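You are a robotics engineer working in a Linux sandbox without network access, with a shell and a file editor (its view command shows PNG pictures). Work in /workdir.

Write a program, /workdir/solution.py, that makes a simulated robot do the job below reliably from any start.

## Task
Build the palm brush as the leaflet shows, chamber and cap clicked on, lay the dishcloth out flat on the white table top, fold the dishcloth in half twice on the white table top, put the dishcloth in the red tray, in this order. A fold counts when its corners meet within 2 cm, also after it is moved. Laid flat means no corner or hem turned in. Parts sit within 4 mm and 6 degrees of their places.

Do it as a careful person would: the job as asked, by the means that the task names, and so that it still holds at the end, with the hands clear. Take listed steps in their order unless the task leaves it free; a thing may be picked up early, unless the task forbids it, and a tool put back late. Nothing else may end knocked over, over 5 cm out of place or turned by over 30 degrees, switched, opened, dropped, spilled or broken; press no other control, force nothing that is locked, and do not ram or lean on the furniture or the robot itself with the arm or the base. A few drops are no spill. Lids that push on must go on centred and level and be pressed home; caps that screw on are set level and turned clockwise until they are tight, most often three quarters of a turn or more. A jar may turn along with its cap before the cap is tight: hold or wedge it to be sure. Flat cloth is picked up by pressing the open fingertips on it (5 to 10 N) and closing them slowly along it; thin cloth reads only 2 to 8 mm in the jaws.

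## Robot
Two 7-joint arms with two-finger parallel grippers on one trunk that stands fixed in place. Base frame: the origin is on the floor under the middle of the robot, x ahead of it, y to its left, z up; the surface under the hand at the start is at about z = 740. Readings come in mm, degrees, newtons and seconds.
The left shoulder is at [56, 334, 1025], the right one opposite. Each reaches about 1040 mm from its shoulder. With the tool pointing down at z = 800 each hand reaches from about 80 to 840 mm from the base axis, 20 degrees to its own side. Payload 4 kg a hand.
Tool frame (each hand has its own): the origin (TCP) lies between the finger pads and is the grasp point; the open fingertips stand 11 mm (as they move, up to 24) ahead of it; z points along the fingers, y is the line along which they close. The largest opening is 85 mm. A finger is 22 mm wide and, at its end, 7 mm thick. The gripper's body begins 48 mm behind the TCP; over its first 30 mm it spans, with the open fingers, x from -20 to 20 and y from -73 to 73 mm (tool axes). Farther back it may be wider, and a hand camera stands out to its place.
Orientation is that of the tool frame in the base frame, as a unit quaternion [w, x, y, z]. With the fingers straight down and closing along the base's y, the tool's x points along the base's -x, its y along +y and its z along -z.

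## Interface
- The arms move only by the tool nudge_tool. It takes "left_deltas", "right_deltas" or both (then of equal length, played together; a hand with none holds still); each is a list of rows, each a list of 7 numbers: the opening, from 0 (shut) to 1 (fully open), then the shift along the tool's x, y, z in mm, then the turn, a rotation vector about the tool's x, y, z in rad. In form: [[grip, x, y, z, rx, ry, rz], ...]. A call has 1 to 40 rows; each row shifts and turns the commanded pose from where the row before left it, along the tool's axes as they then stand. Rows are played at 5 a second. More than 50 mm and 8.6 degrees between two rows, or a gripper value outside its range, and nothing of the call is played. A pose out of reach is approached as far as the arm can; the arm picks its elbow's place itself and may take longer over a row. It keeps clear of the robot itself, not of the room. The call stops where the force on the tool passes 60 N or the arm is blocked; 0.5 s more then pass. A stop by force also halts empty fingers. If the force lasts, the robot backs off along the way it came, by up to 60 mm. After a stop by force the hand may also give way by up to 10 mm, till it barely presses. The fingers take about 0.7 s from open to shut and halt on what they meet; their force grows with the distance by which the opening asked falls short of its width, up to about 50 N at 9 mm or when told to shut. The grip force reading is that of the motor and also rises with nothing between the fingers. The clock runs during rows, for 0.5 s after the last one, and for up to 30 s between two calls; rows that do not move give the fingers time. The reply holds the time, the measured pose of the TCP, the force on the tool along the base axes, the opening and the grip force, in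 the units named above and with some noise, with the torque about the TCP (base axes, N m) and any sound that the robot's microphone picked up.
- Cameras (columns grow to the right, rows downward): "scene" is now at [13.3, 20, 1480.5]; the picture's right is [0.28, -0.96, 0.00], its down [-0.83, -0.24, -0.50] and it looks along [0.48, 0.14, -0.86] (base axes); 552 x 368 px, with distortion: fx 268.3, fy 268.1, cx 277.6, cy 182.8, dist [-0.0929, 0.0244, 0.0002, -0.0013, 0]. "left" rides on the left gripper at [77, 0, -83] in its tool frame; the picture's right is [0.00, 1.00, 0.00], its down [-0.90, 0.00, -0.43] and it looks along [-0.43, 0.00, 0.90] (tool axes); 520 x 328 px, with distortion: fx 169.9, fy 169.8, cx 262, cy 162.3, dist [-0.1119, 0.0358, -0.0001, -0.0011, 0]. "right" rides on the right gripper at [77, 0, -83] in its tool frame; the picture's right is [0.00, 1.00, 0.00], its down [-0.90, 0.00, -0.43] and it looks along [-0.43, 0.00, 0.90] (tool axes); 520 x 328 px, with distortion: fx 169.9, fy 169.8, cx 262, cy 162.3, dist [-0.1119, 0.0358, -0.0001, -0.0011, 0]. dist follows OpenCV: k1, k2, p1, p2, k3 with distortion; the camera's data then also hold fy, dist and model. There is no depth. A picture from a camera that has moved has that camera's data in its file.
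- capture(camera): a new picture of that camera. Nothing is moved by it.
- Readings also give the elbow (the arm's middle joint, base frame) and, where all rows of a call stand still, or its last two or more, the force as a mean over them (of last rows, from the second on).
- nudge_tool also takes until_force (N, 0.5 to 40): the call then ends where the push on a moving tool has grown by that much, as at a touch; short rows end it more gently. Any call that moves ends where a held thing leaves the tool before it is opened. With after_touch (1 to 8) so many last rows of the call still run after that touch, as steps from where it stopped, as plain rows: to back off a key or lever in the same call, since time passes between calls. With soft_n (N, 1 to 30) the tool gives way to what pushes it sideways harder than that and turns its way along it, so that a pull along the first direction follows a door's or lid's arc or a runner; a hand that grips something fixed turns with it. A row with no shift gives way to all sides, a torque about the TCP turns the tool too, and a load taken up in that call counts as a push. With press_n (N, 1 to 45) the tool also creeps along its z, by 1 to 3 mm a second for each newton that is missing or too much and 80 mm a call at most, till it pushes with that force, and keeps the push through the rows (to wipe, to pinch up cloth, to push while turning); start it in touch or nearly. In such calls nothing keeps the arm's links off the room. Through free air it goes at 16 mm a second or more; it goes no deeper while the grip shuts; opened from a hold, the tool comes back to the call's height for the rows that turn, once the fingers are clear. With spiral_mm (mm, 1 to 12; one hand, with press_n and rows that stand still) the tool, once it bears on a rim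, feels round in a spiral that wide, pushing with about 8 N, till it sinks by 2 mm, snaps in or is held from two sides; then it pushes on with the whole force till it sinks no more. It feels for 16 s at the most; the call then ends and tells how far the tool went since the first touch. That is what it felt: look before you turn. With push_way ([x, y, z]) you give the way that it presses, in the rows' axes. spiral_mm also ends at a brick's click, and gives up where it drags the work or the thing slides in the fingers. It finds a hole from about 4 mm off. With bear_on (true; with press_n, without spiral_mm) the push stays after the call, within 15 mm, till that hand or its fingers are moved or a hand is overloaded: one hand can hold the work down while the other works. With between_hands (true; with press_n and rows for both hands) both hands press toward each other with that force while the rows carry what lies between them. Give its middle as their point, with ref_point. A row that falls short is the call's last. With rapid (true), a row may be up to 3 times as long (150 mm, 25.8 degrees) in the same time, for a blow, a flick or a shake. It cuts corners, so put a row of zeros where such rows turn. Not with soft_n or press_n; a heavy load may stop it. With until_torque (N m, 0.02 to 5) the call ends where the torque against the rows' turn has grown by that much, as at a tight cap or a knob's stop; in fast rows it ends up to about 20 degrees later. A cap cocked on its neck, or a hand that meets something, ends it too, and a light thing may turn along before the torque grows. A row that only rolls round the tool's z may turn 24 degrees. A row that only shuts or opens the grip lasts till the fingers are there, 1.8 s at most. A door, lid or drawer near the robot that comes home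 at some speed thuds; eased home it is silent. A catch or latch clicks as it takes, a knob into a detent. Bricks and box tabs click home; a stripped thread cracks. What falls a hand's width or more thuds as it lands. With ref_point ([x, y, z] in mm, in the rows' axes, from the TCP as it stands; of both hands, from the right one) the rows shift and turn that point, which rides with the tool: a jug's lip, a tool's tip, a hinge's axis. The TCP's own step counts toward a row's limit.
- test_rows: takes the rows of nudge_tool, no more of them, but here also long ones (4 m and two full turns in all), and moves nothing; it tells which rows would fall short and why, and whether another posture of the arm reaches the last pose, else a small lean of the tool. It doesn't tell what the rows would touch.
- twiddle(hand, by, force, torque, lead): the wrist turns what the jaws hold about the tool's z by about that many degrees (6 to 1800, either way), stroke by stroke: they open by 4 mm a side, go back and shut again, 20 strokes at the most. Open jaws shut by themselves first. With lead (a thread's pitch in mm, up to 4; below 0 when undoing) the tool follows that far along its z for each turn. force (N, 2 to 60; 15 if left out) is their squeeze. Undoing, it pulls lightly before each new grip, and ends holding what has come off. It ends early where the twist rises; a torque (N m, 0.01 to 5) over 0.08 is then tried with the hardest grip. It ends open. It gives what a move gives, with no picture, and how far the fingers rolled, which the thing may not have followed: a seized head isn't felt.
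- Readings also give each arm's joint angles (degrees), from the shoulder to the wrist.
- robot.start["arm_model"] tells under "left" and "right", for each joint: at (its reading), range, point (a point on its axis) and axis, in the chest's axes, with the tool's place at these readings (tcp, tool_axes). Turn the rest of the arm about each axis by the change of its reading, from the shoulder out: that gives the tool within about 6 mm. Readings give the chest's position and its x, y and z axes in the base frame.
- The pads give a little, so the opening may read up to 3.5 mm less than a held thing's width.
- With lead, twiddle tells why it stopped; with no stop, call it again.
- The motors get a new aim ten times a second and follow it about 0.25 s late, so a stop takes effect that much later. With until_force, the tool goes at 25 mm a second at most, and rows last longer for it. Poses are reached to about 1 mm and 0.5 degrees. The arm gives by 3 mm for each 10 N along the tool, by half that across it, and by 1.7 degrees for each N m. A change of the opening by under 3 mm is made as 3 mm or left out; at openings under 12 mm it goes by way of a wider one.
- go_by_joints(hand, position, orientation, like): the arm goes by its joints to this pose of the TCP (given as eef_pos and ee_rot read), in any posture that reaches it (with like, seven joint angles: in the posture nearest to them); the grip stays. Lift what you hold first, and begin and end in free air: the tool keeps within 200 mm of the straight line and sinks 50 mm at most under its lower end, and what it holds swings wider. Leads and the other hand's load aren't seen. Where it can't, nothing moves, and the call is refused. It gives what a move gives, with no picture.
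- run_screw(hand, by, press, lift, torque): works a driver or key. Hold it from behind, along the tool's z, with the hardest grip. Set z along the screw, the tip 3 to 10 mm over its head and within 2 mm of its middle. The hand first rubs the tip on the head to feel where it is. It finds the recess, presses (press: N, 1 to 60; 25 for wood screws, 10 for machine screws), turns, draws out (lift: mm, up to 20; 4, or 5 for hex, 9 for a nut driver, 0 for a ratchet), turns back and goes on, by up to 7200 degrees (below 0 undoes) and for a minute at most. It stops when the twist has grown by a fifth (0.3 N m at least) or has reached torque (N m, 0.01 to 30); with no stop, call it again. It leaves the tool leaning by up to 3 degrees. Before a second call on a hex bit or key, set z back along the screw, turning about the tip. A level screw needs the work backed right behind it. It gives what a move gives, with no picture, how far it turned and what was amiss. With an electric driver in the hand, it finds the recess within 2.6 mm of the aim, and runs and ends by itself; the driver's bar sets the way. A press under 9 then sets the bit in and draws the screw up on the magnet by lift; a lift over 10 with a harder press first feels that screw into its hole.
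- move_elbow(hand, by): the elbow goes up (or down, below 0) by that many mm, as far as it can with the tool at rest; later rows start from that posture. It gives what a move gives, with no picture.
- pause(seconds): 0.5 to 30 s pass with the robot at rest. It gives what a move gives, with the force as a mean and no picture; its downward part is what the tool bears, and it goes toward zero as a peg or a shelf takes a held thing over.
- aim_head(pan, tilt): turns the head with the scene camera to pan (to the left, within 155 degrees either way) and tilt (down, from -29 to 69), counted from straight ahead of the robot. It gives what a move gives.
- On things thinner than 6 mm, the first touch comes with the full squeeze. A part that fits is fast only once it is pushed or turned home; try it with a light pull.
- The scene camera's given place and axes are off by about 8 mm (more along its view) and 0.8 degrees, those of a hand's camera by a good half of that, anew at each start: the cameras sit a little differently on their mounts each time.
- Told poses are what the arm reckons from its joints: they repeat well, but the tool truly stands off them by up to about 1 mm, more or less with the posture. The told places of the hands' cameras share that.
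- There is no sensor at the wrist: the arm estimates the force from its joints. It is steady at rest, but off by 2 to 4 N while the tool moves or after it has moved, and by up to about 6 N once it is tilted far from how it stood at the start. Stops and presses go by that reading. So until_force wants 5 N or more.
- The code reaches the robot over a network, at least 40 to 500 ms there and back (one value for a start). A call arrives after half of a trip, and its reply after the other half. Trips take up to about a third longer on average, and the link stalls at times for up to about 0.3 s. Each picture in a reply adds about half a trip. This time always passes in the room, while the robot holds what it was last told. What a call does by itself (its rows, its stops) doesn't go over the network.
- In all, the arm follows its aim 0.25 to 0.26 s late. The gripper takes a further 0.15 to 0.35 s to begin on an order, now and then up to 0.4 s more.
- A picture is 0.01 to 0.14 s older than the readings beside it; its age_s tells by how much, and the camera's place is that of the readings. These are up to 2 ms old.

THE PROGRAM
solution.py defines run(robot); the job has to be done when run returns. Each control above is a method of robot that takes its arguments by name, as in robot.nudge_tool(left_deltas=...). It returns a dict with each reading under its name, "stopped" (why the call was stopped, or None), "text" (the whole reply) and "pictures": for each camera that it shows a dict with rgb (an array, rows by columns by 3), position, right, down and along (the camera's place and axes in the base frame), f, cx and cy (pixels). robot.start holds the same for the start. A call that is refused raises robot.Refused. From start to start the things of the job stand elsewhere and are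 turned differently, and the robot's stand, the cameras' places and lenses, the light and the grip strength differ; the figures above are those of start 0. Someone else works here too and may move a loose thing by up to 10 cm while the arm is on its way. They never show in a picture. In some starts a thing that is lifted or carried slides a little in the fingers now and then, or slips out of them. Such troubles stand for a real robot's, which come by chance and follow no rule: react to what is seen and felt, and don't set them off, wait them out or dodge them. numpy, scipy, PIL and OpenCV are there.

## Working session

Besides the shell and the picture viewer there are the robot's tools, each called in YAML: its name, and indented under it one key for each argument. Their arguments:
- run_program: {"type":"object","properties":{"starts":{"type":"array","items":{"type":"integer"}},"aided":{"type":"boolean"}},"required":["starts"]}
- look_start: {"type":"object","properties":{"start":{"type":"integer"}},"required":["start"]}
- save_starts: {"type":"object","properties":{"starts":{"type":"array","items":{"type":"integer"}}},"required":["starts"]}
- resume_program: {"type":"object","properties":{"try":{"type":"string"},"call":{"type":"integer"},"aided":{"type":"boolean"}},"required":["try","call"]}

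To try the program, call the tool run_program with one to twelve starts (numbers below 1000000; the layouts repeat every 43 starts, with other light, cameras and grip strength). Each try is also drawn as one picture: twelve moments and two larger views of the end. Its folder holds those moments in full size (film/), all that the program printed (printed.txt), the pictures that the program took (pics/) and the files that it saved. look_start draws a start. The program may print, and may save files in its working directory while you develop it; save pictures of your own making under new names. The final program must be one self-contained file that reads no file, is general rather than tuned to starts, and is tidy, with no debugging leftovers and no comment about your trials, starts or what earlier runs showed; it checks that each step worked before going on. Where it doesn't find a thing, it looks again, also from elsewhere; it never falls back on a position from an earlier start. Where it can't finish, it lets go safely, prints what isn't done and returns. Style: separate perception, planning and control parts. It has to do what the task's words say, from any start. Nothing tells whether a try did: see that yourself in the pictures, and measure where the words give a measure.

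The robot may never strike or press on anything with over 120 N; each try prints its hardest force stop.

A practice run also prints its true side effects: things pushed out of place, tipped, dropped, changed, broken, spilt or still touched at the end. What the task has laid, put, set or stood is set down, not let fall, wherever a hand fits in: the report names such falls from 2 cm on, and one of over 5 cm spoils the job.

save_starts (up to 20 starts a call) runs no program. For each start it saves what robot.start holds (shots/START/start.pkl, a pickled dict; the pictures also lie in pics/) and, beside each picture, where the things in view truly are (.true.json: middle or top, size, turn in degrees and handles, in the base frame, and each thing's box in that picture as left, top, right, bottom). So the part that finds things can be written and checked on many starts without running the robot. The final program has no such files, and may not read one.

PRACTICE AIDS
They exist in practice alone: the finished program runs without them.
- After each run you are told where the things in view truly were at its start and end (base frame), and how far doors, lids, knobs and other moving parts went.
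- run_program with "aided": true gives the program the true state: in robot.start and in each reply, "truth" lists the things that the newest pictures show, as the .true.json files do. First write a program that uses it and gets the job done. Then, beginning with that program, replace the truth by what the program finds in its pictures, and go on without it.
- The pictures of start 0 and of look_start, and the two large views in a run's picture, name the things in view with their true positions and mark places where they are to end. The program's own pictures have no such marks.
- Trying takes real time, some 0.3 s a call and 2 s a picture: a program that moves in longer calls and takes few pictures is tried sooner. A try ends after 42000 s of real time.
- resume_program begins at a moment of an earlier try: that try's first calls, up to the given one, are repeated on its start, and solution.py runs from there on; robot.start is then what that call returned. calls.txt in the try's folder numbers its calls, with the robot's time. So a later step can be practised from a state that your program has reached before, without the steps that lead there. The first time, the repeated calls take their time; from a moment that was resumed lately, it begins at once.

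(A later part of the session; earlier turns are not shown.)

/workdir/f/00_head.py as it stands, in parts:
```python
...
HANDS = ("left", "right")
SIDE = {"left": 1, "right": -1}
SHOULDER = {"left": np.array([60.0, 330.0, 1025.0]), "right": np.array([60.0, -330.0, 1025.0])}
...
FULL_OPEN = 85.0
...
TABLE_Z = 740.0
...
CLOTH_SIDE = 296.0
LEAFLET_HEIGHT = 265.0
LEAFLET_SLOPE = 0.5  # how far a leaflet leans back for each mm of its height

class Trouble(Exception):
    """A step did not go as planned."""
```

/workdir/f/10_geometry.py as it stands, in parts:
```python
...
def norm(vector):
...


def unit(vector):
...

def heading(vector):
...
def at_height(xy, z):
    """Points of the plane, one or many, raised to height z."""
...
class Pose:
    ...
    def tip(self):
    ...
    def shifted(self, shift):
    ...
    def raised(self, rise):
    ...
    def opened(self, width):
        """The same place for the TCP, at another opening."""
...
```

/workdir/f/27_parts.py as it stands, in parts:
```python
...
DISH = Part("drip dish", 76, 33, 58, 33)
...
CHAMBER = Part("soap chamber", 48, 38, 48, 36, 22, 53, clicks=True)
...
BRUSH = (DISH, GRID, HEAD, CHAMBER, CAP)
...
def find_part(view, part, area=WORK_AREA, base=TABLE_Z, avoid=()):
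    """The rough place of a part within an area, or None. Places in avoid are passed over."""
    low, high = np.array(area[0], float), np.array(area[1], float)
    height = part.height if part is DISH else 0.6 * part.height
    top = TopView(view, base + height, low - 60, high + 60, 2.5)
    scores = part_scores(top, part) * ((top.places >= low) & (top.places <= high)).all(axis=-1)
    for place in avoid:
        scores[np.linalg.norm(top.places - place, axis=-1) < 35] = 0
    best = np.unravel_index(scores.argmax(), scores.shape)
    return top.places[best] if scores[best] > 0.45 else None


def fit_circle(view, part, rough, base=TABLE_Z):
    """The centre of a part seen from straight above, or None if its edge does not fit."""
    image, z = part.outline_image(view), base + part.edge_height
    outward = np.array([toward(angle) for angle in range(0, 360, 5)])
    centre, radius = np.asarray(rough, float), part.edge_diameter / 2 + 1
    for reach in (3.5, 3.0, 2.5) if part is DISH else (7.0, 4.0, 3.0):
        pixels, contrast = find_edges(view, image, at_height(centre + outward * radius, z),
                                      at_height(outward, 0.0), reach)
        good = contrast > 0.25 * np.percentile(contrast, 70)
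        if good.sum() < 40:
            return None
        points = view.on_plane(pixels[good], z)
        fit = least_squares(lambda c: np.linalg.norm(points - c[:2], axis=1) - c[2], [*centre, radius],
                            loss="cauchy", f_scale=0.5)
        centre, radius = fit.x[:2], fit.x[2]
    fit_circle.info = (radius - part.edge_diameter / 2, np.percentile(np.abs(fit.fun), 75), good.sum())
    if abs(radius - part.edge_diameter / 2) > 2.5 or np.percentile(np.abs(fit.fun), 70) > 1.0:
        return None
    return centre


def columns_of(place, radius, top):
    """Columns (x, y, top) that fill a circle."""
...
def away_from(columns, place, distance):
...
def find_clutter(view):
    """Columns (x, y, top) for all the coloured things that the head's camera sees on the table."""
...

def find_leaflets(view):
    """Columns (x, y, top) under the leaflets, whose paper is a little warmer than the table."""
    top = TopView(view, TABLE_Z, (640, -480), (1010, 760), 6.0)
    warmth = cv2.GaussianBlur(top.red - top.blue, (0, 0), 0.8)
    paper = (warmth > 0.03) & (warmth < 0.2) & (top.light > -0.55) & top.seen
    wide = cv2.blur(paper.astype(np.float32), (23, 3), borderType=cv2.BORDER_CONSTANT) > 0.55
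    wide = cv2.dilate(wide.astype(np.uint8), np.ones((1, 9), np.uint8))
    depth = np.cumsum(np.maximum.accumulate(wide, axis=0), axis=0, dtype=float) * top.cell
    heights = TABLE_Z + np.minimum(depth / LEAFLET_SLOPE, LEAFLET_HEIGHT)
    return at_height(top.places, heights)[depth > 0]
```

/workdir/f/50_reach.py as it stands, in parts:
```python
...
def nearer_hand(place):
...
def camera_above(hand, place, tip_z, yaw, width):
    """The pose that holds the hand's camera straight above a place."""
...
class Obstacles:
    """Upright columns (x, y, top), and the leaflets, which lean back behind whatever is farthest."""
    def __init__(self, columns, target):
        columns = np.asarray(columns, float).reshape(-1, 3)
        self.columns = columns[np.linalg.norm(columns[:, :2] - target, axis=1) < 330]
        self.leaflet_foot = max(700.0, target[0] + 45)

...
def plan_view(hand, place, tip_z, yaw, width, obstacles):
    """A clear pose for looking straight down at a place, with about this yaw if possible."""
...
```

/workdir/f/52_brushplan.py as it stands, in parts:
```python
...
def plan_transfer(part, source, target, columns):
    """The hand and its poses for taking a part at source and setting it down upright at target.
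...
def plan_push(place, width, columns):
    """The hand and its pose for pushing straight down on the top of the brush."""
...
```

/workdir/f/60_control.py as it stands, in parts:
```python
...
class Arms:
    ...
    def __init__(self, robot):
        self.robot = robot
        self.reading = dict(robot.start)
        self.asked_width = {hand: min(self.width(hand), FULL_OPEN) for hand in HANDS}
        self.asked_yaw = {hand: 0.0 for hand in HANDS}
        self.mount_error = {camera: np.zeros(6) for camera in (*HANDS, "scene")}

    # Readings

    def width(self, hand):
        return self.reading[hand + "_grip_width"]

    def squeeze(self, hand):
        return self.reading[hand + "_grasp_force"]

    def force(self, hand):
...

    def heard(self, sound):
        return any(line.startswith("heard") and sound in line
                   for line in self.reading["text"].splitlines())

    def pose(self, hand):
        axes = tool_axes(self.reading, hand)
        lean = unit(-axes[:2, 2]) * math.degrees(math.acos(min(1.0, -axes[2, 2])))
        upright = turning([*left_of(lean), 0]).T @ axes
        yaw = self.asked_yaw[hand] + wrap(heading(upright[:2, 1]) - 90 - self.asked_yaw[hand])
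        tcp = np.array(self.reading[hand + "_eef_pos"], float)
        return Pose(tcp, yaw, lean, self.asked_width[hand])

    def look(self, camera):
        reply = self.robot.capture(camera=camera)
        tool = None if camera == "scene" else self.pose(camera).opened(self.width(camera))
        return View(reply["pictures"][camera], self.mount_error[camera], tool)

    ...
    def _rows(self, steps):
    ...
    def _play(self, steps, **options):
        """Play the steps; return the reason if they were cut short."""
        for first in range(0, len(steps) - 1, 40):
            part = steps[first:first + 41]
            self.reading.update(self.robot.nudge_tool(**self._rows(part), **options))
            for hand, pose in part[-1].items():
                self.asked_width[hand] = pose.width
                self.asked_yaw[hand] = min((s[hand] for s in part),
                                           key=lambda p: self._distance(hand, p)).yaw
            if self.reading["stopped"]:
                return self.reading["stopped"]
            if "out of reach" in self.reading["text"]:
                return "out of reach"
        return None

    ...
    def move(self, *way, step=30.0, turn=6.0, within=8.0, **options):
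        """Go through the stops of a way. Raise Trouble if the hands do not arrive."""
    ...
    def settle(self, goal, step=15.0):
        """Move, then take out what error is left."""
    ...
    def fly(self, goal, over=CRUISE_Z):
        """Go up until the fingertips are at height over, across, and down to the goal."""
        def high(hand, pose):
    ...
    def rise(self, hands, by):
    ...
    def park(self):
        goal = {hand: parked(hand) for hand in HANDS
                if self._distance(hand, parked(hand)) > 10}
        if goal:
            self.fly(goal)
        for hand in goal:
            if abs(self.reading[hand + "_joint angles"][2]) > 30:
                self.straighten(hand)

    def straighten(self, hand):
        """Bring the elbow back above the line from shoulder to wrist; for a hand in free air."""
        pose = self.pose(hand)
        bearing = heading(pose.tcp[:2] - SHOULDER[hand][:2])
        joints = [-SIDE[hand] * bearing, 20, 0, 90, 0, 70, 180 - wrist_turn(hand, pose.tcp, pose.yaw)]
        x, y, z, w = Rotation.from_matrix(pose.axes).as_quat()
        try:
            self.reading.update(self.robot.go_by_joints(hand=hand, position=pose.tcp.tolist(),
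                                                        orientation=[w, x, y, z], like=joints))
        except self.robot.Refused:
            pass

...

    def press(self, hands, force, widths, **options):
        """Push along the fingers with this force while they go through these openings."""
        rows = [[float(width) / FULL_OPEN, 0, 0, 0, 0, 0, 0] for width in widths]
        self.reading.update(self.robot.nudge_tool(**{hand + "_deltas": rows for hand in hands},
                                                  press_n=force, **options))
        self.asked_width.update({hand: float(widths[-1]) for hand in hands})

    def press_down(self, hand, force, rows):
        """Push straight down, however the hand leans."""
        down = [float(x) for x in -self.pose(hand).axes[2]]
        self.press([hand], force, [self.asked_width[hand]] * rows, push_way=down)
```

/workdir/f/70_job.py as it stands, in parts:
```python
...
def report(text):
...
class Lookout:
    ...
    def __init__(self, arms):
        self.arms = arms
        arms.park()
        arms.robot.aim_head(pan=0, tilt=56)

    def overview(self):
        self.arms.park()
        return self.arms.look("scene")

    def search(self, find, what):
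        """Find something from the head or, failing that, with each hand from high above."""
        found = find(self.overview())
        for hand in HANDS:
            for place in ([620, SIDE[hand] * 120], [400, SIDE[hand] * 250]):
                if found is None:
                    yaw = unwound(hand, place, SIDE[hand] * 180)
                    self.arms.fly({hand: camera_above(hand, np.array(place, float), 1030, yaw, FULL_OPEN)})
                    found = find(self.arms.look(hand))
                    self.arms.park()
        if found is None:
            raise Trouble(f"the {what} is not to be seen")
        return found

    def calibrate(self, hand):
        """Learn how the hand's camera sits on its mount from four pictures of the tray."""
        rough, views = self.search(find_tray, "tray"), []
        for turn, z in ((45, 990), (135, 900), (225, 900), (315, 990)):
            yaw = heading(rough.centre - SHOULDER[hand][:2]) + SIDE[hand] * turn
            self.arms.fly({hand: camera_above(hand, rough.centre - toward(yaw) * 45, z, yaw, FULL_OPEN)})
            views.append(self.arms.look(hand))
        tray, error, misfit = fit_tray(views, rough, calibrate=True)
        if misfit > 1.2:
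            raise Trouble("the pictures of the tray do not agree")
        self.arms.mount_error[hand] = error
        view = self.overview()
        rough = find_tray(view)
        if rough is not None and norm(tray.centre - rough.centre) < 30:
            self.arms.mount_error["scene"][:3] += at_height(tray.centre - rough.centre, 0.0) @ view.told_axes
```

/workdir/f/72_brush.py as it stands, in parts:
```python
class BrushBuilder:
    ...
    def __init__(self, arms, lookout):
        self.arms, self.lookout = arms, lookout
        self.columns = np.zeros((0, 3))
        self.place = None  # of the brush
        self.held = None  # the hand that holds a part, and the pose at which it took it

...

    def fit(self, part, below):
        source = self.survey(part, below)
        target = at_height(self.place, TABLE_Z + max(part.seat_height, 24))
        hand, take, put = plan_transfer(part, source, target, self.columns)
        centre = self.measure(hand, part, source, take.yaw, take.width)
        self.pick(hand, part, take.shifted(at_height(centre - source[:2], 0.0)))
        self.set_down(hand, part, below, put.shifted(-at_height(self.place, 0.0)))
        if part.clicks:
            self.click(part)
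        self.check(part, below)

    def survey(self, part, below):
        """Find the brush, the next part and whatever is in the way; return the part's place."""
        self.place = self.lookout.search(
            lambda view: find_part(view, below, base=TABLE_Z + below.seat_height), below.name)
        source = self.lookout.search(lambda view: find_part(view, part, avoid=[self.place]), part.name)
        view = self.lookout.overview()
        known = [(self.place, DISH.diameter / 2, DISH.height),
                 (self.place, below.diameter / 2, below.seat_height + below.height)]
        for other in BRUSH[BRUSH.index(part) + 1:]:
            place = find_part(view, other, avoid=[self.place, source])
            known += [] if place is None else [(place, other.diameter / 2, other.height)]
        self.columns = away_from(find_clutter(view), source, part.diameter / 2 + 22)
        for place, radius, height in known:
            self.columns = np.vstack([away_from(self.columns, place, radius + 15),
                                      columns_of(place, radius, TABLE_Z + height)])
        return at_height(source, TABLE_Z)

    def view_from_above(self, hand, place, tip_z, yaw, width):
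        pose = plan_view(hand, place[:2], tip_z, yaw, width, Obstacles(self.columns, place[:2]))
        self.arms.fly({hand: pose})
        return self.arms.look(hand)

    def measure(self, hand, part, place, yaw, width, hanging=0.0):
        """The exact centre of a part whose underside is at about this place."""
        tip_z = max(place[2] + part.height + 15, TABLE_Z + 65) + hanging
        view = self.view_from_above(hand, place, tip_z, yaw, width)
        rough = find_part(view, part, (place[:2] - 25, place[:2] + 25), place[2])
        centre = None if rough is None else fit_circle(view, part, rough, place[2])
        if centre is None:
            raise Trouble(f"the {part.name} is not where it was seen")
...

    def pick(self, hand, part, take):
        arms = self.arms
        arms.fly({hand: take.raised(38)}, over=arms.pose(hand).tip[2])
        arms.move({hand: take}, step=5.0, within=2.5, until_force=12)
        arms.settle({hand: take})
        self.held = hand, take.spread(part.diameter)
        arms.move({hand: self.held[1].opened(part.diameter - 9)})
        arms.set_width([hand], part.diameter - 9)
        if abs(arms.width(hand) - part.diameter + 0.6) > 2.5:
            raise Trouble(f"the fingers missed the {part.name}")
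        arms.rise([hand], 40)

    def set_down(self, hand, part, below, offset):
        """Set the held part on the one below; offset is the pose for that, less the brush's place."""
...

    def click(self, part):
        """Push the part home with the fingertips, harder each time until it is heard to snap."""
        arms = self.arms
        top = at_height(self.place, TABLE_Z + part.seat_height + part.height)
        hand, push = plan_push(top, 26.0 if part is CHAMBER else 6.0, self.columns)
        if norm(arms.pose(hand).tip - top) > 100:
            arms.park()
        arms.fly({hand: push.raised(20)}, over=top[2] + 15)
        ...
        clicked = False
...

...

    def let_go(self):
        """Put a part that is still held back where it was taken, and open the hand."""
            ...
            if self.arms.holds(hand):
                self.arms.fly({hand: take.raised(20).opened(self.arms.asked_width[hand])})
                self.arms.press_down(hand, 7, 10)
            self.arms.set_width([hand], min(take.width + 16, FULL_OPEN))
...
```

View /workdir/v/a.png

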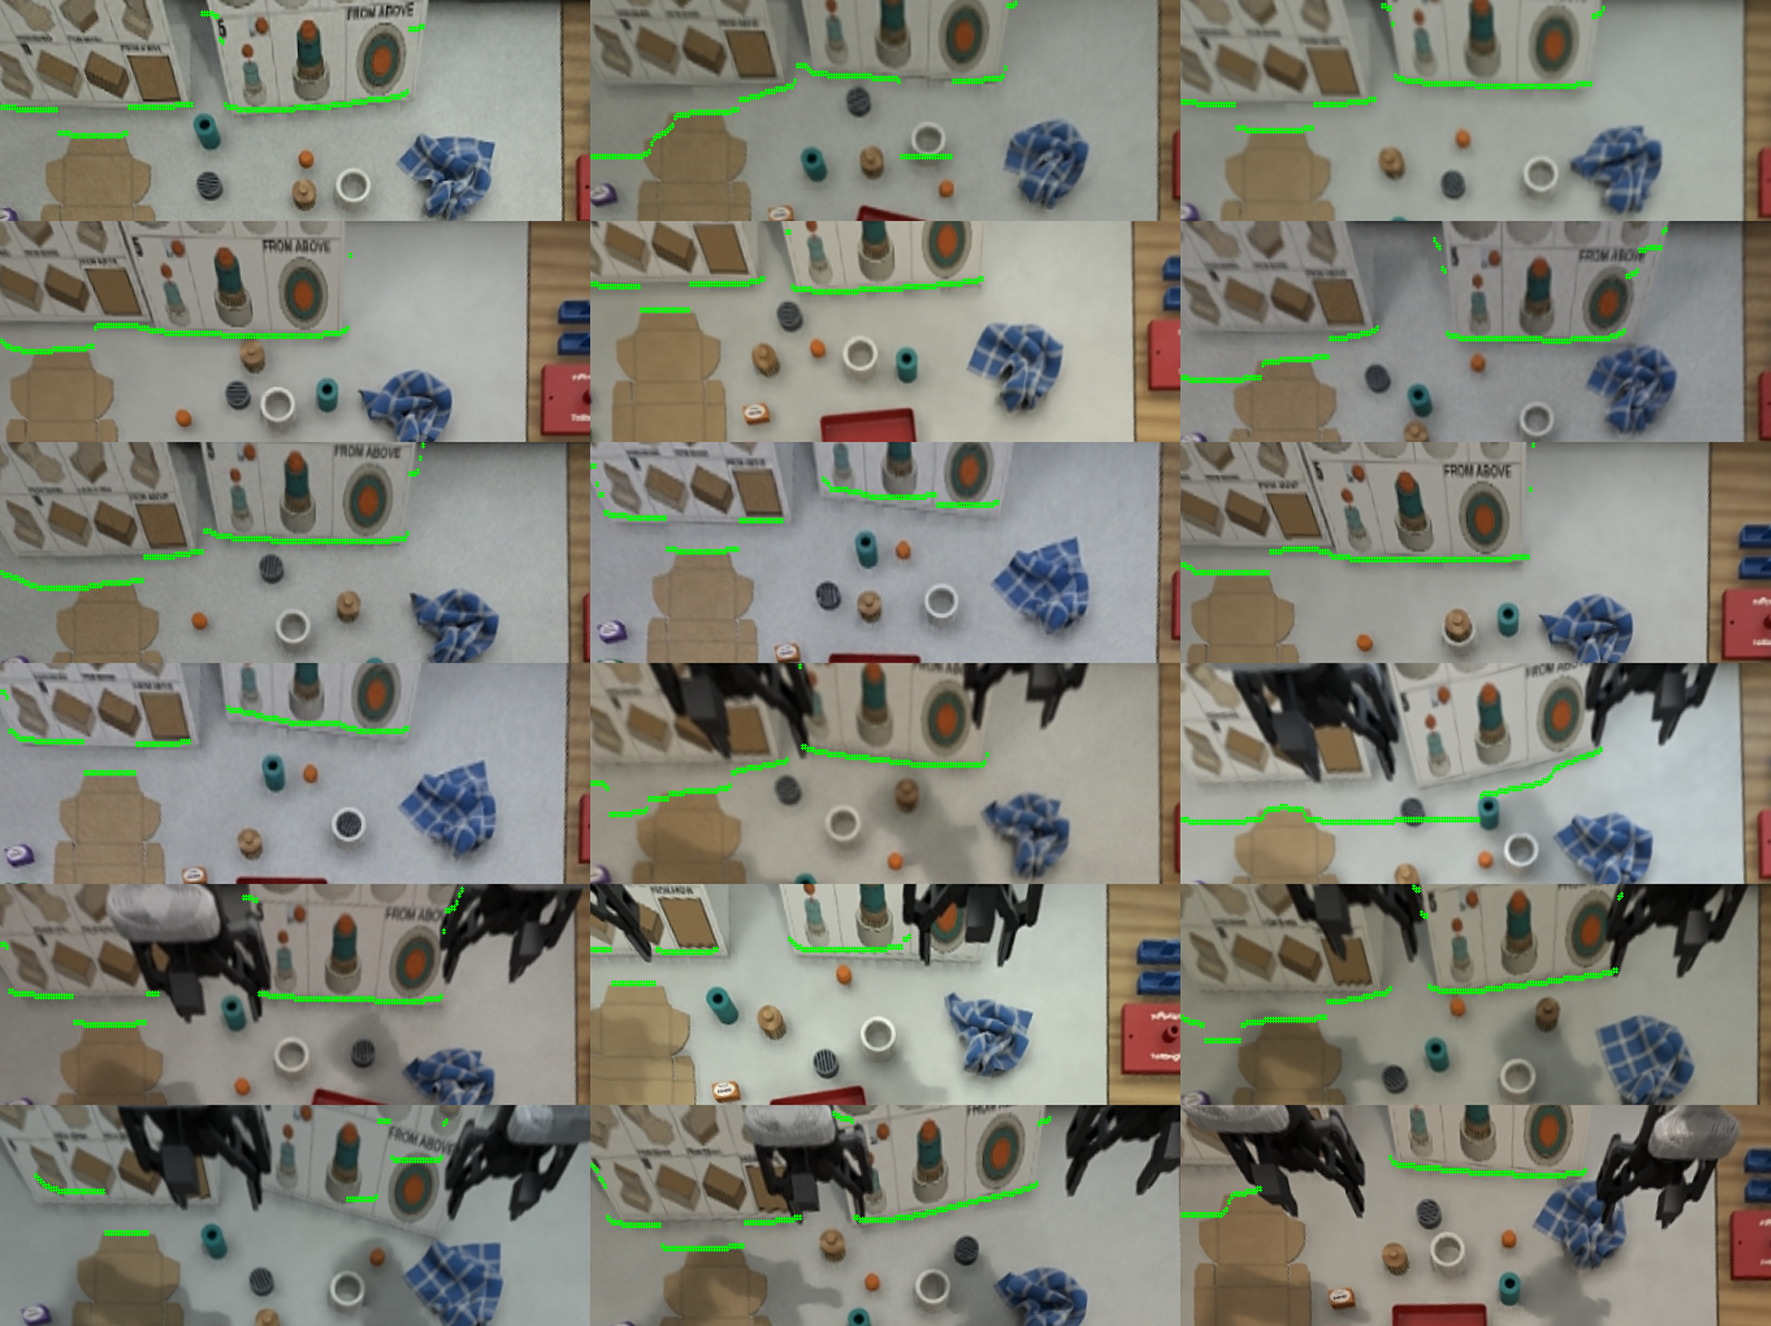

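```bash
cd /workdir
python - <<'E'
s=open('f/27_parts.py').read()
s=s[:s.index('\n\ndef find_leaflets')]
s=s.replace('''    best = np.unravel_index(scores.argmax(), scores.shape)
    return top.places[best] if scores[best] > 0.45 else None
''','''    nearer_first = scores - 0.003 * np.maximum(top.places[..., 0] - LEAFLET_FOOT, 0) * (high[0] - low[0] > 200)
    best = np.unravel_index(np.where(scores > 0.45, nearer_first, -1).argmax(), scores.shape)
    return top.places[best] if scores[best] > 0.45 else None
''').replace("edge_diameter / 2) > 2.5","edge_diameter / 2) > 3.5")
open('f/27_parts.py','w').write(s)
s=open('f/00_head.py').read()
s=s.replace('LEAFLET_HEIGHT = 265.0\n','LEAFLET_FOOT = 700.0  # leaflets may stand anywhere beyond this x\n')
open('f/00_head.py','w').write(s)
s=open('f/50_reach.py').read()
s=s.replace("max(700.0, target[0] + 45)","max(LEAFLET_FOOT, target[0] + 45)")
open('f/50_reach.py','w').write(s)

s=open('f/60_control.py').read()
s=s.replace('''        self.mount_error = {camera: np.zeros(6) for camera in (*HANDS, "scene")}
''','''        self.mount_error = {camera: np.zeros(6) for camera in (*HANDS, "scene")}
        self.snaps = 0

    def call(self, control, **arguments):
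        reply = getattr(self.robot, control)(**arguments)
        self.reading.update(reply)
        self.snaps += sum(line.startswith("heard") and ("snap" in line or "click" in line)
                          for line in reply["text"].splitlines())
        return reply
''')
a=s.index('    def heard('); b=s.index('    def pose(')
s=s[:a]+s[b:]
s=s.replace('reply = self.robot.capture(camera=camera)','reply = self.call("capture", camera=camera)')
s=s.replace('self.reading.update(self.robot.nudge_tool(**self._rows(part), **options))','self.call("nudge_tool", **self._rows(part), **options)')
s=s.replace('''            self.reading.update(self.robot.go_by_joints(hand=hand, position=pose.tcp.tolist(),
                                                        orientation=[w, x, y, z], like=joints))
''','''            self.call("go_by_joints", hand=hand, position=pose.tcp.tolist(),
                      orientation=[w, x, y, z], like=joints)
''').replace('[2]) > 30:','[2]) > 48:')
s=s.replace('''        self.reading.update(self.robot.nudge_tool(**{hand + "_deltas": rows for hand in hands},
                                                  press_n=force, **options))
''','''        self.call("nudge_tool", **{hand + "_deltas": rows for hand in hands}, press_n=force)
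''').replace("def press(self, hands, force, widths, **options):","def press(self, hands, force, widths):")
a=s.index('    def press_down(')
s=s[:a]+'''    def press_down(self, hand, force, rows, shift=(0, 0)):
        """Push straight down, however the hand leans, while shifting it a little."""
        axes = self.pose(hand).axes
        step = axes.T @ at_height(shift, 0.0) / 3
        grip = self.asked_width[hand] / FULL_OPEN
        deltas = [[grip, *(step * (row < 3)).tolist(), 0, 0, 0] for row in range(rows)]
        self.call("nudge_tool", **{hand + "_deltas": deltas}, press_n=force, push_way=(-axes[2]).tolist())

    def push_until_snap(self, hand):
        """Push down harder and harder, making up for the arm's outward give, then ease off."""
        give = unit(self.pose(hand).tcp[:2] - SHOULDER[hand][:2]) * 0.085
        snaps, pushed = self.snaps, 0.0
        for force in (8, 18, 27, 36, 45):
            if self.snaps == snaps:
                self.press_down(hand, force, 7, -give * (force - pushed))
                report(f"  push {force} {self.pose(hand).tip} {self.force(hand)}")
                pushed = force
        if self.snaps == snaps:
            self.move({hand: self.pose(hand).raised(-3)}, step=1.0)
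        self.move({hand: self.pose(hand).shifted(at_height(give * pushed, 0.3 * pushed + 2))}, step=4.0)
'''
open('f/60_control.py','w').write(s)

s=open('f/72_brush.py').read()
a=s.index('    def fit('); b=s.index('    def pick(')
s=s[:a]+'''    def fit(self, part, below):
        if self.on_top is part:
            self.on_top = None
            source = at_height(self.place, TABLE_Z + part.seat_height)
        else:
            source = self.survey(part, below)
        target = at_height(self.place, TABLE_Z + max(part.seat_height, 24))
        hand, take, put = plan_transfer(part, source, target, self.columns)
        centre = self.measure(hand, part, source, take.yaw, take.width)
        self.pick(hand, part, take.shifted(at_height(centre - source[:2], 0.0)))
        snaps = self.arms.snaps
        self.set_down(hand, part, below, put.shifted(-at_height(self.place, 0.0)))
        self.on_top = part
        if part.clicks and self.arms.snaps == snaps:
            hand = self.push_home(part)
        self.place = self.measure(hand, part, at_height(self.place, TABLE_Z + part.seat_height),
                                  self.arms.pose(hand).yaw, FULL_OPEN)
        if part.clicks and self.arms.snaps == snaps:
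            raise Trouble(f"the {part.name} did not click")

    def survey(self, part, below):
        """Find the brush, the next part and whatever is in the way; return the part's place."""
        self.place = self.lookout.locate(below, TABLE_Z + below.seat_height)
        source = self.lookout.locate(part, TABLE_Z, avoid=[self.place])
        view = self.lookout.overview()
        known = [(self.place, DISH.diameter / 2, DISH.height),
                 (self.place, below.diameter / 2, below.seat_height + below.height)]
        for other in BRUSH[BRUSH.index(part) + 1:]:
            place = find_part(view, other, avoid=[self.place, source])
            known += [] if place is None else [(place, other.diameter / 2, other.height)]
        self.columns = away_from(find_clutter(view), source, part.diameter / 2 + 22)
        for place, radius, height in known:
            self.columns = away_from(self.columns, place, radius + 15)
        self.columns = np.vstack([self.columns] + [columns_of(place, radius, TABLE_Z + height)
                                                   for place, radius, height in known])
        return at_height(source, TABLE_Z)

    def measure(self, hand, part, place, yaw, width, hanging=0.0):
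        """The exact centre of a part whose underside is at about this place."""
        tip_z = max(place[2] + part.height + 15, TABLE_Z + 65) + hanging
        over = max(tip_z, self.columns[:, 2].max() + 15 + hanging)
        for _ in range(3):
            pose = plan_view(hand, place[:2], tip_z, yaw, width, Obstacles(self.columns, place[:2]))
            self.arms.fly({hand: pose}, over)
            view = self.arms.look(hand)
            rough = find_part(view, part, (place[:2] - 25, place[:2] + 25), place[2])
            centre = None if rough is None else fit_circle(view, part, rough, place[2])
            if centre is None:
                break
            if norm(centre - view.position[:2]) < 14:
                return centre
            place = at_height(centre, place[2])
        raise Trouble(f"the {part.name} is not where it was seen")

'''+s[b:]
a=s.index('    def click('); b=s.index('    def let_go(')
s=s[:a]+'''    def push_home(self, part):
        """Push on the part's top with the fingertips; return the hand that did it."""
        arms = self.arms
        top = at_height(self.place, TABLE_Z + part.seat_height + part.height)
        hand, push = plan_push(top, 26.0 if part is CHAMBER else 6.0, self.columns)
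        if norm(arms.pose(hand).tip - top) > 100:
            arms.park()
        arms.fly({hand: push.raised(20)}, over=top[2] + 15)
        arms.settle({hand: push.raised(6)})
        arms.push_until_snap(hand)
        arms.rise([hand], 20)
        return hand

'''+s[b:]
s=s.replace('''        self.held = None  # the hand''','''        self.on_top = None  # the part that was last let go on the brush
        self.held = None  # the hand''')
s=s.replace('''                self.arms.fly({hand: take.raised(20).opened(self.arms.asked_width[hand])})
''','''                self.arms.fly({hand: take.raised(20).opened(self.arms.asked_width[hand])},
                              over=self.arms.pose(hand).tip[2])
''')
open('f/72_brush.py','w').write(s)

s=open('f/70_job.py').read()
s=s.replace('''        arms.park()
        arms.robot.aim_head(pan=0, tilt=56)

    def overview(self):
        self.arms.park()
        return self.arms.look("scene")
''','''        self.last = None  # the latest overview and the count of calls when it was taken
        arms.park()
        arms.call("aim_head", pan=0, tilt=56)

    def overview(self):
        """The whole table from the head, with both hands out of the way."""
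        if self.last is None or self.last[1] != self.arms.calls:
            self.arms.park()
            self.last = self.arms.look("scene"), self.arms.calls
        return self.last[0]

    def from_high(self, hand, place):
        """A picture straight down at a place, from above the leaflets' tops."""
        yaw = heading(place - SHOULDER[hand][:2]) + SIDE[hand] * 170
        self.arms.fly({hand: camera_above(hand, place, 1020, yaw, FULL_OPEN)})
        return self.arms.look(hand)
''')
a=s.index('        found = find(self.overview())'); b=s.index('    def calibrate')
s=s[:a]+'''        found = find(self.overview())
        for hand in HANDS:
            for place in ([620, SIDE[hand] * 120], [400, SIDE[hand] * 250]):
                if found is None:
                    found = find(self.from_high(hand, np.array(place, float)))
                    self.arms.park()
        if found is None:
            raise Trouble(f"the {what} is not to be seen")
        return found

    def locate(self, part, base, avoid=()):
        """The rough place of a part. A second look tells a far one from its drawing on a leaflet."""
        avoid = list(avoid)
        for _ in range(4):
            place = self.search(lambda view: find_part(view, part, base=base, avoid=avoid), part.name)
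            if place[0] < LEAFLET_FOOT + 40:
                return place
            view = self.from_high(nearer_hand(place), place - [40, 0])
            if find_part(view, part, (place - 14, place + 14), base) is not None:
                return place
            avoid.append(place)
        raise Trouble(f"the {part.name} is not to be seen")

'''+s[b:]
s=s.replace('''view.told_axes
''','''view.told_axes
            self.last = None
''')
open('f/70_job.py','w').write(s)
s=open('f/60_control.py').read()
s=s.replace("        self.snaps = 0\n","        self.calls = self.snaps = 0\n").replace("        self.reading.update(reply)\n","        self.reading.update(reply)\n        self.calls += 1\n")
open('f/60_control.py','w').write(s)
E
./mk brush
```

```text
(no output)
```

run_program:
  starts: [9,17,32,28]
  aided: true

```text
start 9: the program ran to its end; ended at 265 s after 152 calls; force stops 0; side effects: none; picture: runs/062_start9/film.png
truly, at the start (base frame, mm): drip dish middle [614.0, -40.0, 756.0], turned 76.0 degrees; drain grid middle [642.0, 222.0, 748.0], turned 97.0 degrees; bristle head middle [611.0, 124.0, 758.0], turned 105.0 degrees; soap chamber middle [739.0, 132.0, 759.0], turned -103.0 degrees; push cap middle [746.0, 49.0, 750.0], turned 151.0 degrees; dishcloth middle [647.0, -297.0, 758.0], its own corners [[606.0, -280.0, 741.0], [617.0, -375.0, 741.0], [792.0, -356.0, 742.0], [681.0, -155.0, 741.0]], 39% lying open; white table top top [660.0, 150.0, 740.0], turned 90.0 degrees; set tray top [396.0, 110.0, 744.0], turned -90.0 degrees; sandal soap middle [505.0, 315.0, 749.0], turned -81.0 degrees; rose soap middle [420.0, 315.0, 749.0], turned -95.0 degrees; red tray middle [396.0, 110.0, 754.0], turned -90.0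 degrees; sampler box right side middle [472.0, 414.0, 741.0], turned to -0.0 degrees (shut 90.0, open 0.0); sampler box right back ear middle [561.0, 414.0, 741.0], turned to 0.0 degrees (shut 90.0, open 0.0); sampler box right front ear middle [382.0, 414.0, 741.0], turned to -0.0 degrees (shut 90.0, open 0.0); sampler box right lid wing middle [648.0, 425.0, 741.0], turned to 0.0 degrees (shut 90.0, open 0.0); sampler box middle [472.0, 520.0, 741.0], turned -90.0 degrees
truly, at the end (base frame, mm): drip dish middle [615.0, -40.0, 756.0], turned 75.0 degrees; bristle head middle [618.0, -39.0, 782.0], turned 86.0 degrees; soap chamber middle [618.0, -39.0, 812.0], turned -120.0 degrees; push cap middle [618.0, -39.0, 835.0], turned 149.0 degrees; dishcloth middle [647.0, -297.0, 758.0], its own corners [[606.0, -280.0, 741.0], [617.0, -375.0, 741.0], [792.0, -356.0, 742.0], [681.0, -155.0, 741.0]], 39% lying open; white table top top [660.0, 150.0, 740.0], turned 90.0 degrees; set tray top [396.0, 110.0, 744.0], turned -90.0 degrees; sampler box left front ear middle [382.0, 626.0, 741.0], turned to -0.0 degrees (shut 90.0, open 0.0); sampler box front wall middle [383.0, 520.0, 741.0], turned to -0.0 degrees (shut 90.0, open 0.0); sampler box left side middle [472.0, 626.0, 741.0], turned to -0.0 degrees (shut 90.0, open 0.0); sampler box wall top middle [355.0, 520.0, 741.0], turned to -0.0 degrees (shut 90.0, open 0.0); sampler box inner wall middle [327.0, 520.0, 741.0], turned to -0.0 degrees (shut 90.0, open 0.0); lemon soap middle [380.0, 725.0, 749.0], turned -102.0 degrees; sampler box middle [472.0, 520.0, 741.0], turned -90.0 degrees; neem soap middle [465.0, 725.0, 749.0], turned -88.0 degrees; sampler box left back ear middle [561.0, 626.0, 741.0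], turned to 0.0 degrees (shut 90.0, open 0.0)
truly, parts that move: sampler box right side turns from 90 (shut) to 0 (open) degrees: -0 at the start, -0 to -0 on the way, -0 at the end; sampler box right back ear turns from 90 (shut) to 0 (open) degrees: 0 at the start, 0 to 0 on the way, 0 at the end; sampler box right front ear turns from 90 (shut) to 0 (open) degrees: -0 at the start, -0 to -0 on the way, -0 at the end; sampler box right lid wing turns from 90 (shut) to 0 (open) degrees: 0 at the start, 0 to 0 on the way, 0 at the end; sampler box left front ear turns from 90 (shut) to 0 (open) degrees: -0 at the start, -0 to -0 on the way, -0 at the end; sampler box front wall turns from 90 (shut) to 0 (open) degrees: -0 at the start, -0 to -0 on the way, -0 at the end; sampler box left side turns from 90 (shut) to 0 (open) degrees: -0 at the start, -0 to -0 on the way, -0 at the end; sampler box wall top turns from 90 (shut) to 0 (open) degrees: -0 at the start, -0 to -0 on the way, -0 at the end

start 17: the program ran to its end; ended at 242 s after 146 calls; force stops 0; side effects: none; picture: runs/062_start17/film.png
truly, at the start (base frame, mm): drip dish middle [648.0, 122.0, 756.0], turned 112.0 degrees; drain grid middle [749.0, 167.0, 748.0], turned -24.0 degrees; bristle head middle [639.0, 241.0, 758.0], turned -82.0 degrees; soap chamber middle [569.0, -15.0, 759.0], turned -118.0 degrees; push cap middle [690.0, -14.0, 750.0], turned -50.0 degrees; dishcloth middle [713.0, -196.0, 758.0], its own corners [[679.0, -175.0, 741.0], [677.0, -260.0, 741.0], [814.0, -247.0, 741.0], [730.0, -69.0, 741.0]], 36% lying open; white table top top [710.0, 200.0, 740.0], turned 90.0 degrees; set tray top [431.0, 141.0, 744.0], turned -89.0 degrees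; rose soap middle [470.0, 365.0, 749.0], turned -95.0 degrees; red tray middle [431.0, 141.0, 754.0], turned -89.0 degrees; sandal soap middle [555.0, 365.0, 749.0], turned -81.0 degrees; sampler box right side middle [522.0, 464.0, 741.0], turned to -0.0 degrees (shut 90.0, open 0.0); sampler box right front ear middle [432.0, 464.0, 741.0], turned to -0.0 degrees (shut 90.0, open 0.0); sampler box right back ear middle [611.0, 464.0, 741.0], turned to 0.0 degrees (shut 90.0, open 0.0); sampler box right lid wing middle [698.0, 475.0, 741.0], turned to 0.0 degrees (shut 90.0, open 0.0); sampler box middle [522.0, 570.0, 741.0], turned -90.0 degrees
truly, at the end (base frame, mm): drip dish middle [648.0, 122.0, 756.0], turned 112.0 degrees; bristle head middle [650.0, 122.0, 782.0], turned -93.0 degrees; soap chamber middle [650.0, 122.0, 812.0], turned -104.0 degrees; push cap middle [650.0, 122.0, 835.0], turned 34.0 degrees; dishcloth middle [713.0, -196.0, 758.0], its own corners [[679.0, -175.0, 741.0], [677.0, -260.0, 741.0], [814.0, -247.0, 741.0], [730.0, -69.0, 741.0]], 36% lying open; white table top top [710.0, 200.0, 740.0], turned 90.0 degrees; set tray top [431.0, 141.0, 744.0], turned -89.0 degrees; sampler box inner wall middle [377.0, 570.0, 741.0], turned to -0.0 degrees (shut 90.0, open 0.0); sampler box wall top middle [405.0, 570.0, 741.0], turned to -0.0 degrees (shut 90.0, open 0.0); sampler box front wall middle [433.0, 570.0, 741.0], turned to -0.0 degrees (shut 90.0, open 0.0); sampler box left front ear middle [432.0, 676.0, 741.0], turned to -0.0 degrees (shut 90.0, open 0.0); sampler box middle [522.0, 570.0, 741.0], turned -90.0 degrees; sampler box right front ear middle [432.0, 464.0, 741.0], turned to -0.0 degrees (shut 90.0, open 0.0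); sampler box left side middle [522.0, 676.0, 741.0], turned to -0.0 degrees (shut 90.0, open 0.0); lemon soap middle [430.0, 775.0, 749.0], turned -102.0 degrees; sampler box right side middle [522.0, 464.0, 741.0], turned to -0.0 degrees (shut 90.0, open 0.0)
truly, parts that move: sampler box right side turns from 90 (shut) to 0 (open) degrees: -0 at the start, -0 to -0 on the way, -0 at the end; sampler box right front ear turns from 90 (shut) to 0 (open) degrees: -0 at the start, -0 to -0 on the way, -0 at the end; sampler box right back ear turns from 90 (shut) to 0 (open) degrees: 0 at the start, 0 to 0 on the way, 0 at the end; sampler box right lid wing turns from 90 (shut) to 0 (open) degrees: 0 at the start, 0 to 0 on the way, 0 at the end; sampler box inner wall turns from 90 (shut) to 0 (open) degrees: -0 at the start, -0 to -0 on the way, -0 at the end; sampler box wall top turns from 90 (shut) to 0 (open) degrees: -0 at the start, -0 to -0 on the way, -0 at the end; sampler box front wall turns from 90 (shut) to 0 (open) degrees: -0 at the start, -0 to -0 on the way, -0 at the end; sampler box left front ear turns from 90 (shut) to 0 (open) degrees: -0 at the start, -0 to -0 on the way, -0 at the end

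start 32: the program crashed; ended at 3 s after 1 calls; force stops 0; side effects: none; picture: runs/062_start32/film.png
truly, at the start (base frame, mm): drip dish middle [617.0, 73.0, 756.0], turned 9.0 degrees; drain grid middle [570.0, 192.0, 748.0], turned -81.0 degrees; bristle head middle [654.0, 310.0, 758.0], turned 176.0 degrees; soap chamber middle [686.0, 416.0, 759.0], turned -136.0 degrees; push cap middle [766.0, 151.0, 750.0], turned 159.0 degrees; dishcloth middle [622.0, -170.0, 760.0], its own corners [[603.0, -132.0, 741.0], [578.0, -220.0, 741.0], [694.0, -279.0, 741.0], [724.0, -73.0, 745.0]], 29% lying open; white table top top [660.0, 250.0, 740.0], turned 90.0 degrees; set tray top [395.0, 193.0, 744.0], turned -81.0 degrees; sandal soap middle [505.0, 415.0, 749.0], turned -81.0 degrees; sampler box right back ear middle [561.0, 514.0, 741.0], turned to 0.0 degrees (shut 90.0, open 0.0); rose soap middle [420.0, 415.0, 749.0], turned -95.0 degrees; sampler box right side middle [472.0, 514.0, 741.0], turned to -0.0 degrees (shut 90.0, open 0.0); sampler box right lid wing middle [648.0, 525.0, 741.0], turned to 0.0 degrees (shut 90.0, open 0.0); sampler box right front ear middle [382.0, 514.0, 741.0], turned to -0.0 degrees (shut 90.0, open 0.0); sampler box back wall middle [562.0, 620.0, 741.0], turned to -0.0 degrees (shut 90.0, open 0.0); sampler box middle [472.0, 620.0, 741.0], turned -90.0 degrees
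truly, at the end (base frame, mm): drip dish middle [617.0, 73.0, 756.0], turned 9.0 degrees; drain grid middle [570.0, 192.0, 748.0], turned -81.0 degrees; bristle head middle [654.0, 310.0, 758.0], turned 176.0 degrees; soap chamber middle [686.0, 416.0, 759.0], turned -136.0 degrees; push cap middle [766.0, 151.0, 750.0], turned 159.0 degrees; dishcloth middle [622.0, -170.0, 760.0], its own corners [[603.0, -132.0, 741.0], [578.0, -220.0, 741.0], [694.0, -279.0, 741.0], [724.0, -73.0, 745.0]], 29% lying open; white table top top [660.0, 250.0, 740.0], turned 90.0 degrees; set tray top [395.0, 193.0, 744.0], turned -81.0 degrees; sampler box right side middle [472.0, 514.0, 741.0], turned to -0.0 degrees (shut 90.0, open 0.0); sampler box right front ear middle [382.0, 514.0, 741.0], turned to -0.0 degrees (shut 90.0, open 0.0); rose soap middle [420.0, 415.0, 749.0], turned -95.0 degrees; sampler box middle [472.0, 620.0, 741.0], turned -90.0 degrees; sandal soap middle [505.0, 415.0, 749.0], turned -81.0 degrees; sampler box right back ear middle [561.0, 514.0, 741.0], turned to 0.0 degrees (shut 90.0, open 0.0); sampler box front wall middle [383.0, 620.0, 741.0], turned to -0.0 degrees (shut 90.0, open 0.0); sampler box wall top middle [355.0, 620.0, 741.0], turned to -0.0 degrees (shut 90.0, open 0.0)
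truly, parts that move: sampler box right back ear turns from 90 (shut) to 0 (open) degrees: 0 at the start, 0 to 0 on the way, 0 at the end; sampler box right side turns from 90 (shut) to 0 (open) degrees: -0 at the start, -0 to -0 on the way, -0 at the end; sampler box right lid wing turns from 90 (shut) to 0 (open) degrees: 0 at the start, 0 to 0 on the way, 0 at the end; sampler box right front ear turns from 90 (shut) to 0 (open) degrees: -0 at the start, -0 to -0 on the way, -0 at the end; sampler box back wall turns from 90 (shut) to 0 (open) degrees: -0 at the start, -0 to -0 on the way, -0 at the end; sampler box front wall turns from 90 (shut) to 0 (open) degrees: -0 at the start, -0 to -0 on the way, -0 at the end; sampler box wall top turns from 90 (shut) to 0 (open) degrees: -0 at the start, -0 to -0 on the way, -0 at the end
Traceback (most recent call last):
  File "solution.py", line 1045, in run
    robot=Spy(robot); A=Arms(robot); L=Lookout(A)
                                       ~~~~~~~^^^
  File "solution.py", line 812, in __init__
    arms.park()
    ~~~~~~~~~^^
  File "solution.py", line 734, in park
    self.fly(goal)
    ~~~~~~~~^^^^^^
  File "solution.py", line 725, in fly
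    self.travel(*way)
    ~~~~~~~~~~~^^^^^^
  File "solution.py", line 711, in travel
    self.move(*way, step=46.0, turn=8.0)
    ~~~~~~~~~^^^^^^^^^^^^^^^^^^^^^^^^^^^
  File "solution.py", line 707, in move
    raise Trouble(f"a move ended early ({reason})")
<run_path>.Trouble: a move ended early (out of reach)

start 28: the program ran to its end; ended at 219 s after 136 calls; force stops 0; side effects: none; picture: runs/062_start28/film.png
truly, at the start (base frame, mm): drip dish middle [637.0, -68.0, 756.0], turned 14.0 degrees; drain grid middle [523.0, 164.0, 748.0], turned 19.0 degrees; bristle head middle [609.0, 276.0, 758.0], turned -106.0 degrees; soap chamber middle [610.0, 160.0, 759.0], turned -139.0 degrees; push cap middle [601.0, 67.0, 750.0], turned 54.0 degrees; dishcloth middle [580.0, -323.0, 759.0], its own corners [[555.0, -284.0, 741.0], [541.0, -373.0, 741.0], [669.0, -436.0, 742.0], [643.0, -210.0, 741.0]], 33% lying open; white table top top [610.0, 150.0, 740.0], turned 90.0 degrees; set tray top [337.0, 40.0, 744.0], turned -95.0 degrees; sandal soap middle [455.0, 315.0, 749.0], turned -81.0 degrees; rose soap middle [370.0, 315.0, 749.0], turned -95.0 degrees; red tray middle [337.0, 40.0, 754.0], turned -95.0 degrees; sampler box right side middle [422.0, 414.0, 741.0], turned to -0.0 degrees (shut 90.0, open 0.0); sampler box right front ear middle [332.0, 414.0, 741.0], turned to -0.0 degrees (shut 90.0, open 0.0); sampler box right back ear middle [511.0, 414.0, 741.0], turned to 0.0 degrees (shut 90.0, open 0.0); sampler box right lid wing middle [598.0, 425.0, 741.0], turned to 0.0 degrees (shut 90.0, open 0.0)
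truly, at the end (base frame, mm): drip dish middle [638.0, -66.0, 756.0], turned 14.0 degrees; bristle head middle [638.0, -67.0, 782.0], turned -129.0 degrees; soap chamber middle [638.0, -67.0, 812.0], turned -156.0 degrees; push cap middle [638.0, -67.0, 835.0], turned 42.0 degrees; dishcloth middle [580.0, -323.0, 759.0], its own corners [[555.0, -284.0, 741.0], [541.0, -373.0, 741.0], [669.0, -436.0, 742.0], [643.0, -210.0, 741.0]], 33% lying open; white table top top [610.0, 150.0, 740.0], turned 90.0 degrees; set tray top [337.0, 40.0, 744.0], turned -95.0 degrees; sampler box left side middle [422.0, 626.0, 741.0], turned to -0.0 degrees (shut 90.0, open 0.0); sampler box left front ear middle [332.0, 626.0, 741.0], turned to -0.0 degrees (shut 90.0, open 0.0); sampler box middle [422.0, 520.0, 741.0], turned -90.0 degrees; sampler box front wall middle [333.0, 520.0, 741.0], turned to -0.0 degrees (shut 90.0, open 0.0); neem soap middle [415.0, 725.0, 749.0], turned -88.0 degrees; sampler box wall top middle [305.0, 520.0, 741.0], turned to -0.0 degrees (shut 90.0, open 0.0); lemon soap middle [330.0, 725.0, 749.0], turned -102.0 degrees; sampler box left back ear middle [511.0, 626.0, 741.0], turned to 0.0 degrees (shut 90.0, open 0.0); sampler box inner wall middle [278.0, 520.0, 741.0], turned to -0.0 degrees (shut 90.0, open 0.0)
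truly, parts that move: sampler box right side turns from 90 (shut) to 0 (open) degrees: -0 at the start, -0 to -0 on the way, -0 at the end; sampler box right front ear turns from 90 (shut) to 0 (open) degrees: -0 at the start, -0 to -0 on the way, -0 at the end; sampler box right back ear turns from 90 (shut) to 0 (open) degrees: 0 at the start, 0 to 0 on the way, 0 at the end; sampler box right lid wing turns from 90 (shut) to 0 (open) degrees: 0 at the start, 0 to 0 on the way, 0 at the end; sampler box left side turns from 90 (shut) to 0 (open) degrees: -0 at the start, -0 to -0 on the way, -0 at the end; sampler box left front ear turns from 90 (shut) to 0 (open) degrees: -0 at the start, -0 to -0 on the way, -0 at the end; sampler box front wall turns from 90 (shut) to 0 (open) degrees: -0 at the start, -0 to -0 on the way, -0 at the end; sampler box wall top turns from 90 (shut) to 0 (open) degrees: -0 at the start, -0 to -0 on the way, -0 at the end
```

```bash
cd /workdir && for d in runs/062_*; do echo $d; grep -v -e ' err ' -e 'in place' -e "'left'" -e 'push 8' -e 'push 18' -e 'heard: snap'  $d/log.txt | cut -c1-150; done
```

```text
runs/062_start17
47 c24 v11   by joints [-72.5, 23.7, -48.7, 86.4, 18.0, 78.2, 52.2]
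62 c32 v16     pick lean 0 turn 45 clear 17
76 c41 v17 fit the drain grid: the drip dish is not where it was seen
102 c53 v21     pick lean 0 turn 45 clear 17
120 c64 v22   set down 0.9 high
133 c72 v25     pick lean 0 turn 150 clear 25
152 c85 v26   set down 0.1 high
165 c93 v29     pick lean 0 turn 150 clear 40
181 c104 v30   set down 1.4 high
193 c112 v30   push 27 [648.4 122.3 831.7] [-4.6  1.4 26.7]
206 c120 v33     pick lean 0 turn 75 clear 17
226 c133 v34   set down 2.8 high
242 c146 v36 [([648.0, 122.0, 756.0], 0), ([648.0, 122.0, 756.0], 0), ([650.0, 122.0, 782.0], 0), ([650.0, 122.0, 812.0], 0), ([650.0, 122.0, 835.0], 
runs/062_start28
52 c27 v14     pick lean 0 turn 150 clear 29
69 c40 v15   set down 0.6 high
83 c48 v18     pick lean 0 turn 149 clear 40
90 c54 v18 fit the bristle head: the fingers missed the bristle head
101 c60 v20     pick lean 0 turn 149 clear 40
120 c72 v21   set down 1.0 high
133 c80 v24     pick lean 0 turn 149 clear 40
151 c93 v25   set down 0.7 high
170 c102 v25   push 27 [637.7 -68.5 830.3] [-5.1 -0.4 27.7]
183 c110 v28     pick lean 0 turn 150 clear 40
199 c122 v29   set down 1.1 high
211 c130 v29   push 27 [638.1 -67.3 844.4] [-3.9 -2.  27.6]
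218 c136 v31 [([638.0, -66.0, 756.0], 0), ([637.0, -66.0, 756.0], 0), ([638.0, -67.0, 782.0], 0), ([638.0, -67.0, 812.0], 0), ([638.0, -67.0, 835.0], 
runs/062_start32
3 c1 v0   ! ['left hand out of reach, approached as far as the arm can: row 12 (row 12: joint 6, 7 at its end (1 is at the shoulder); short by 5.0 mm 
runs/062_start9
55 c27 v14     pick lean 0 turn 149 clear 21
67 c36 v15 fit the drain grid: the drip dish is not where it was seen
85 c44 v17     pick lean 0 turn 149 clear 20
104 c57 v18   set down 1.1 high
118 c65 v21     pick lean 0 turn 149 clear 40
136 c78 v22   set down 0.8 high
149 c86 v25     pick lean 0 turn 149 clear 18
170 c101 v27   set down 1.4 high
189 c109 v27   push 27 [615.4 -39.1 832.1] [-3.1 -2.  27. ]
191 c110 v27   push 36 [615.5 -39.  831. ] [-5.4 -3.6 36.7]
215 c122 v32     pick lean 6 turn 149 clear 17
236 c137 v34   set down 2.1 high
255 c146 v34   push 27 [617.1 -39.6 845.1] [-3.  -2.8 26.8]
264 c152 v36 [([615.0, -40.0, 756.0], 0), ([615.0, -41.0, 756.0], 0), ([618.0, -39.0, 782.0], 0), ([618.0, -39.0, 812.0], 0), ([618.0, -39.0, 835.0], 
```

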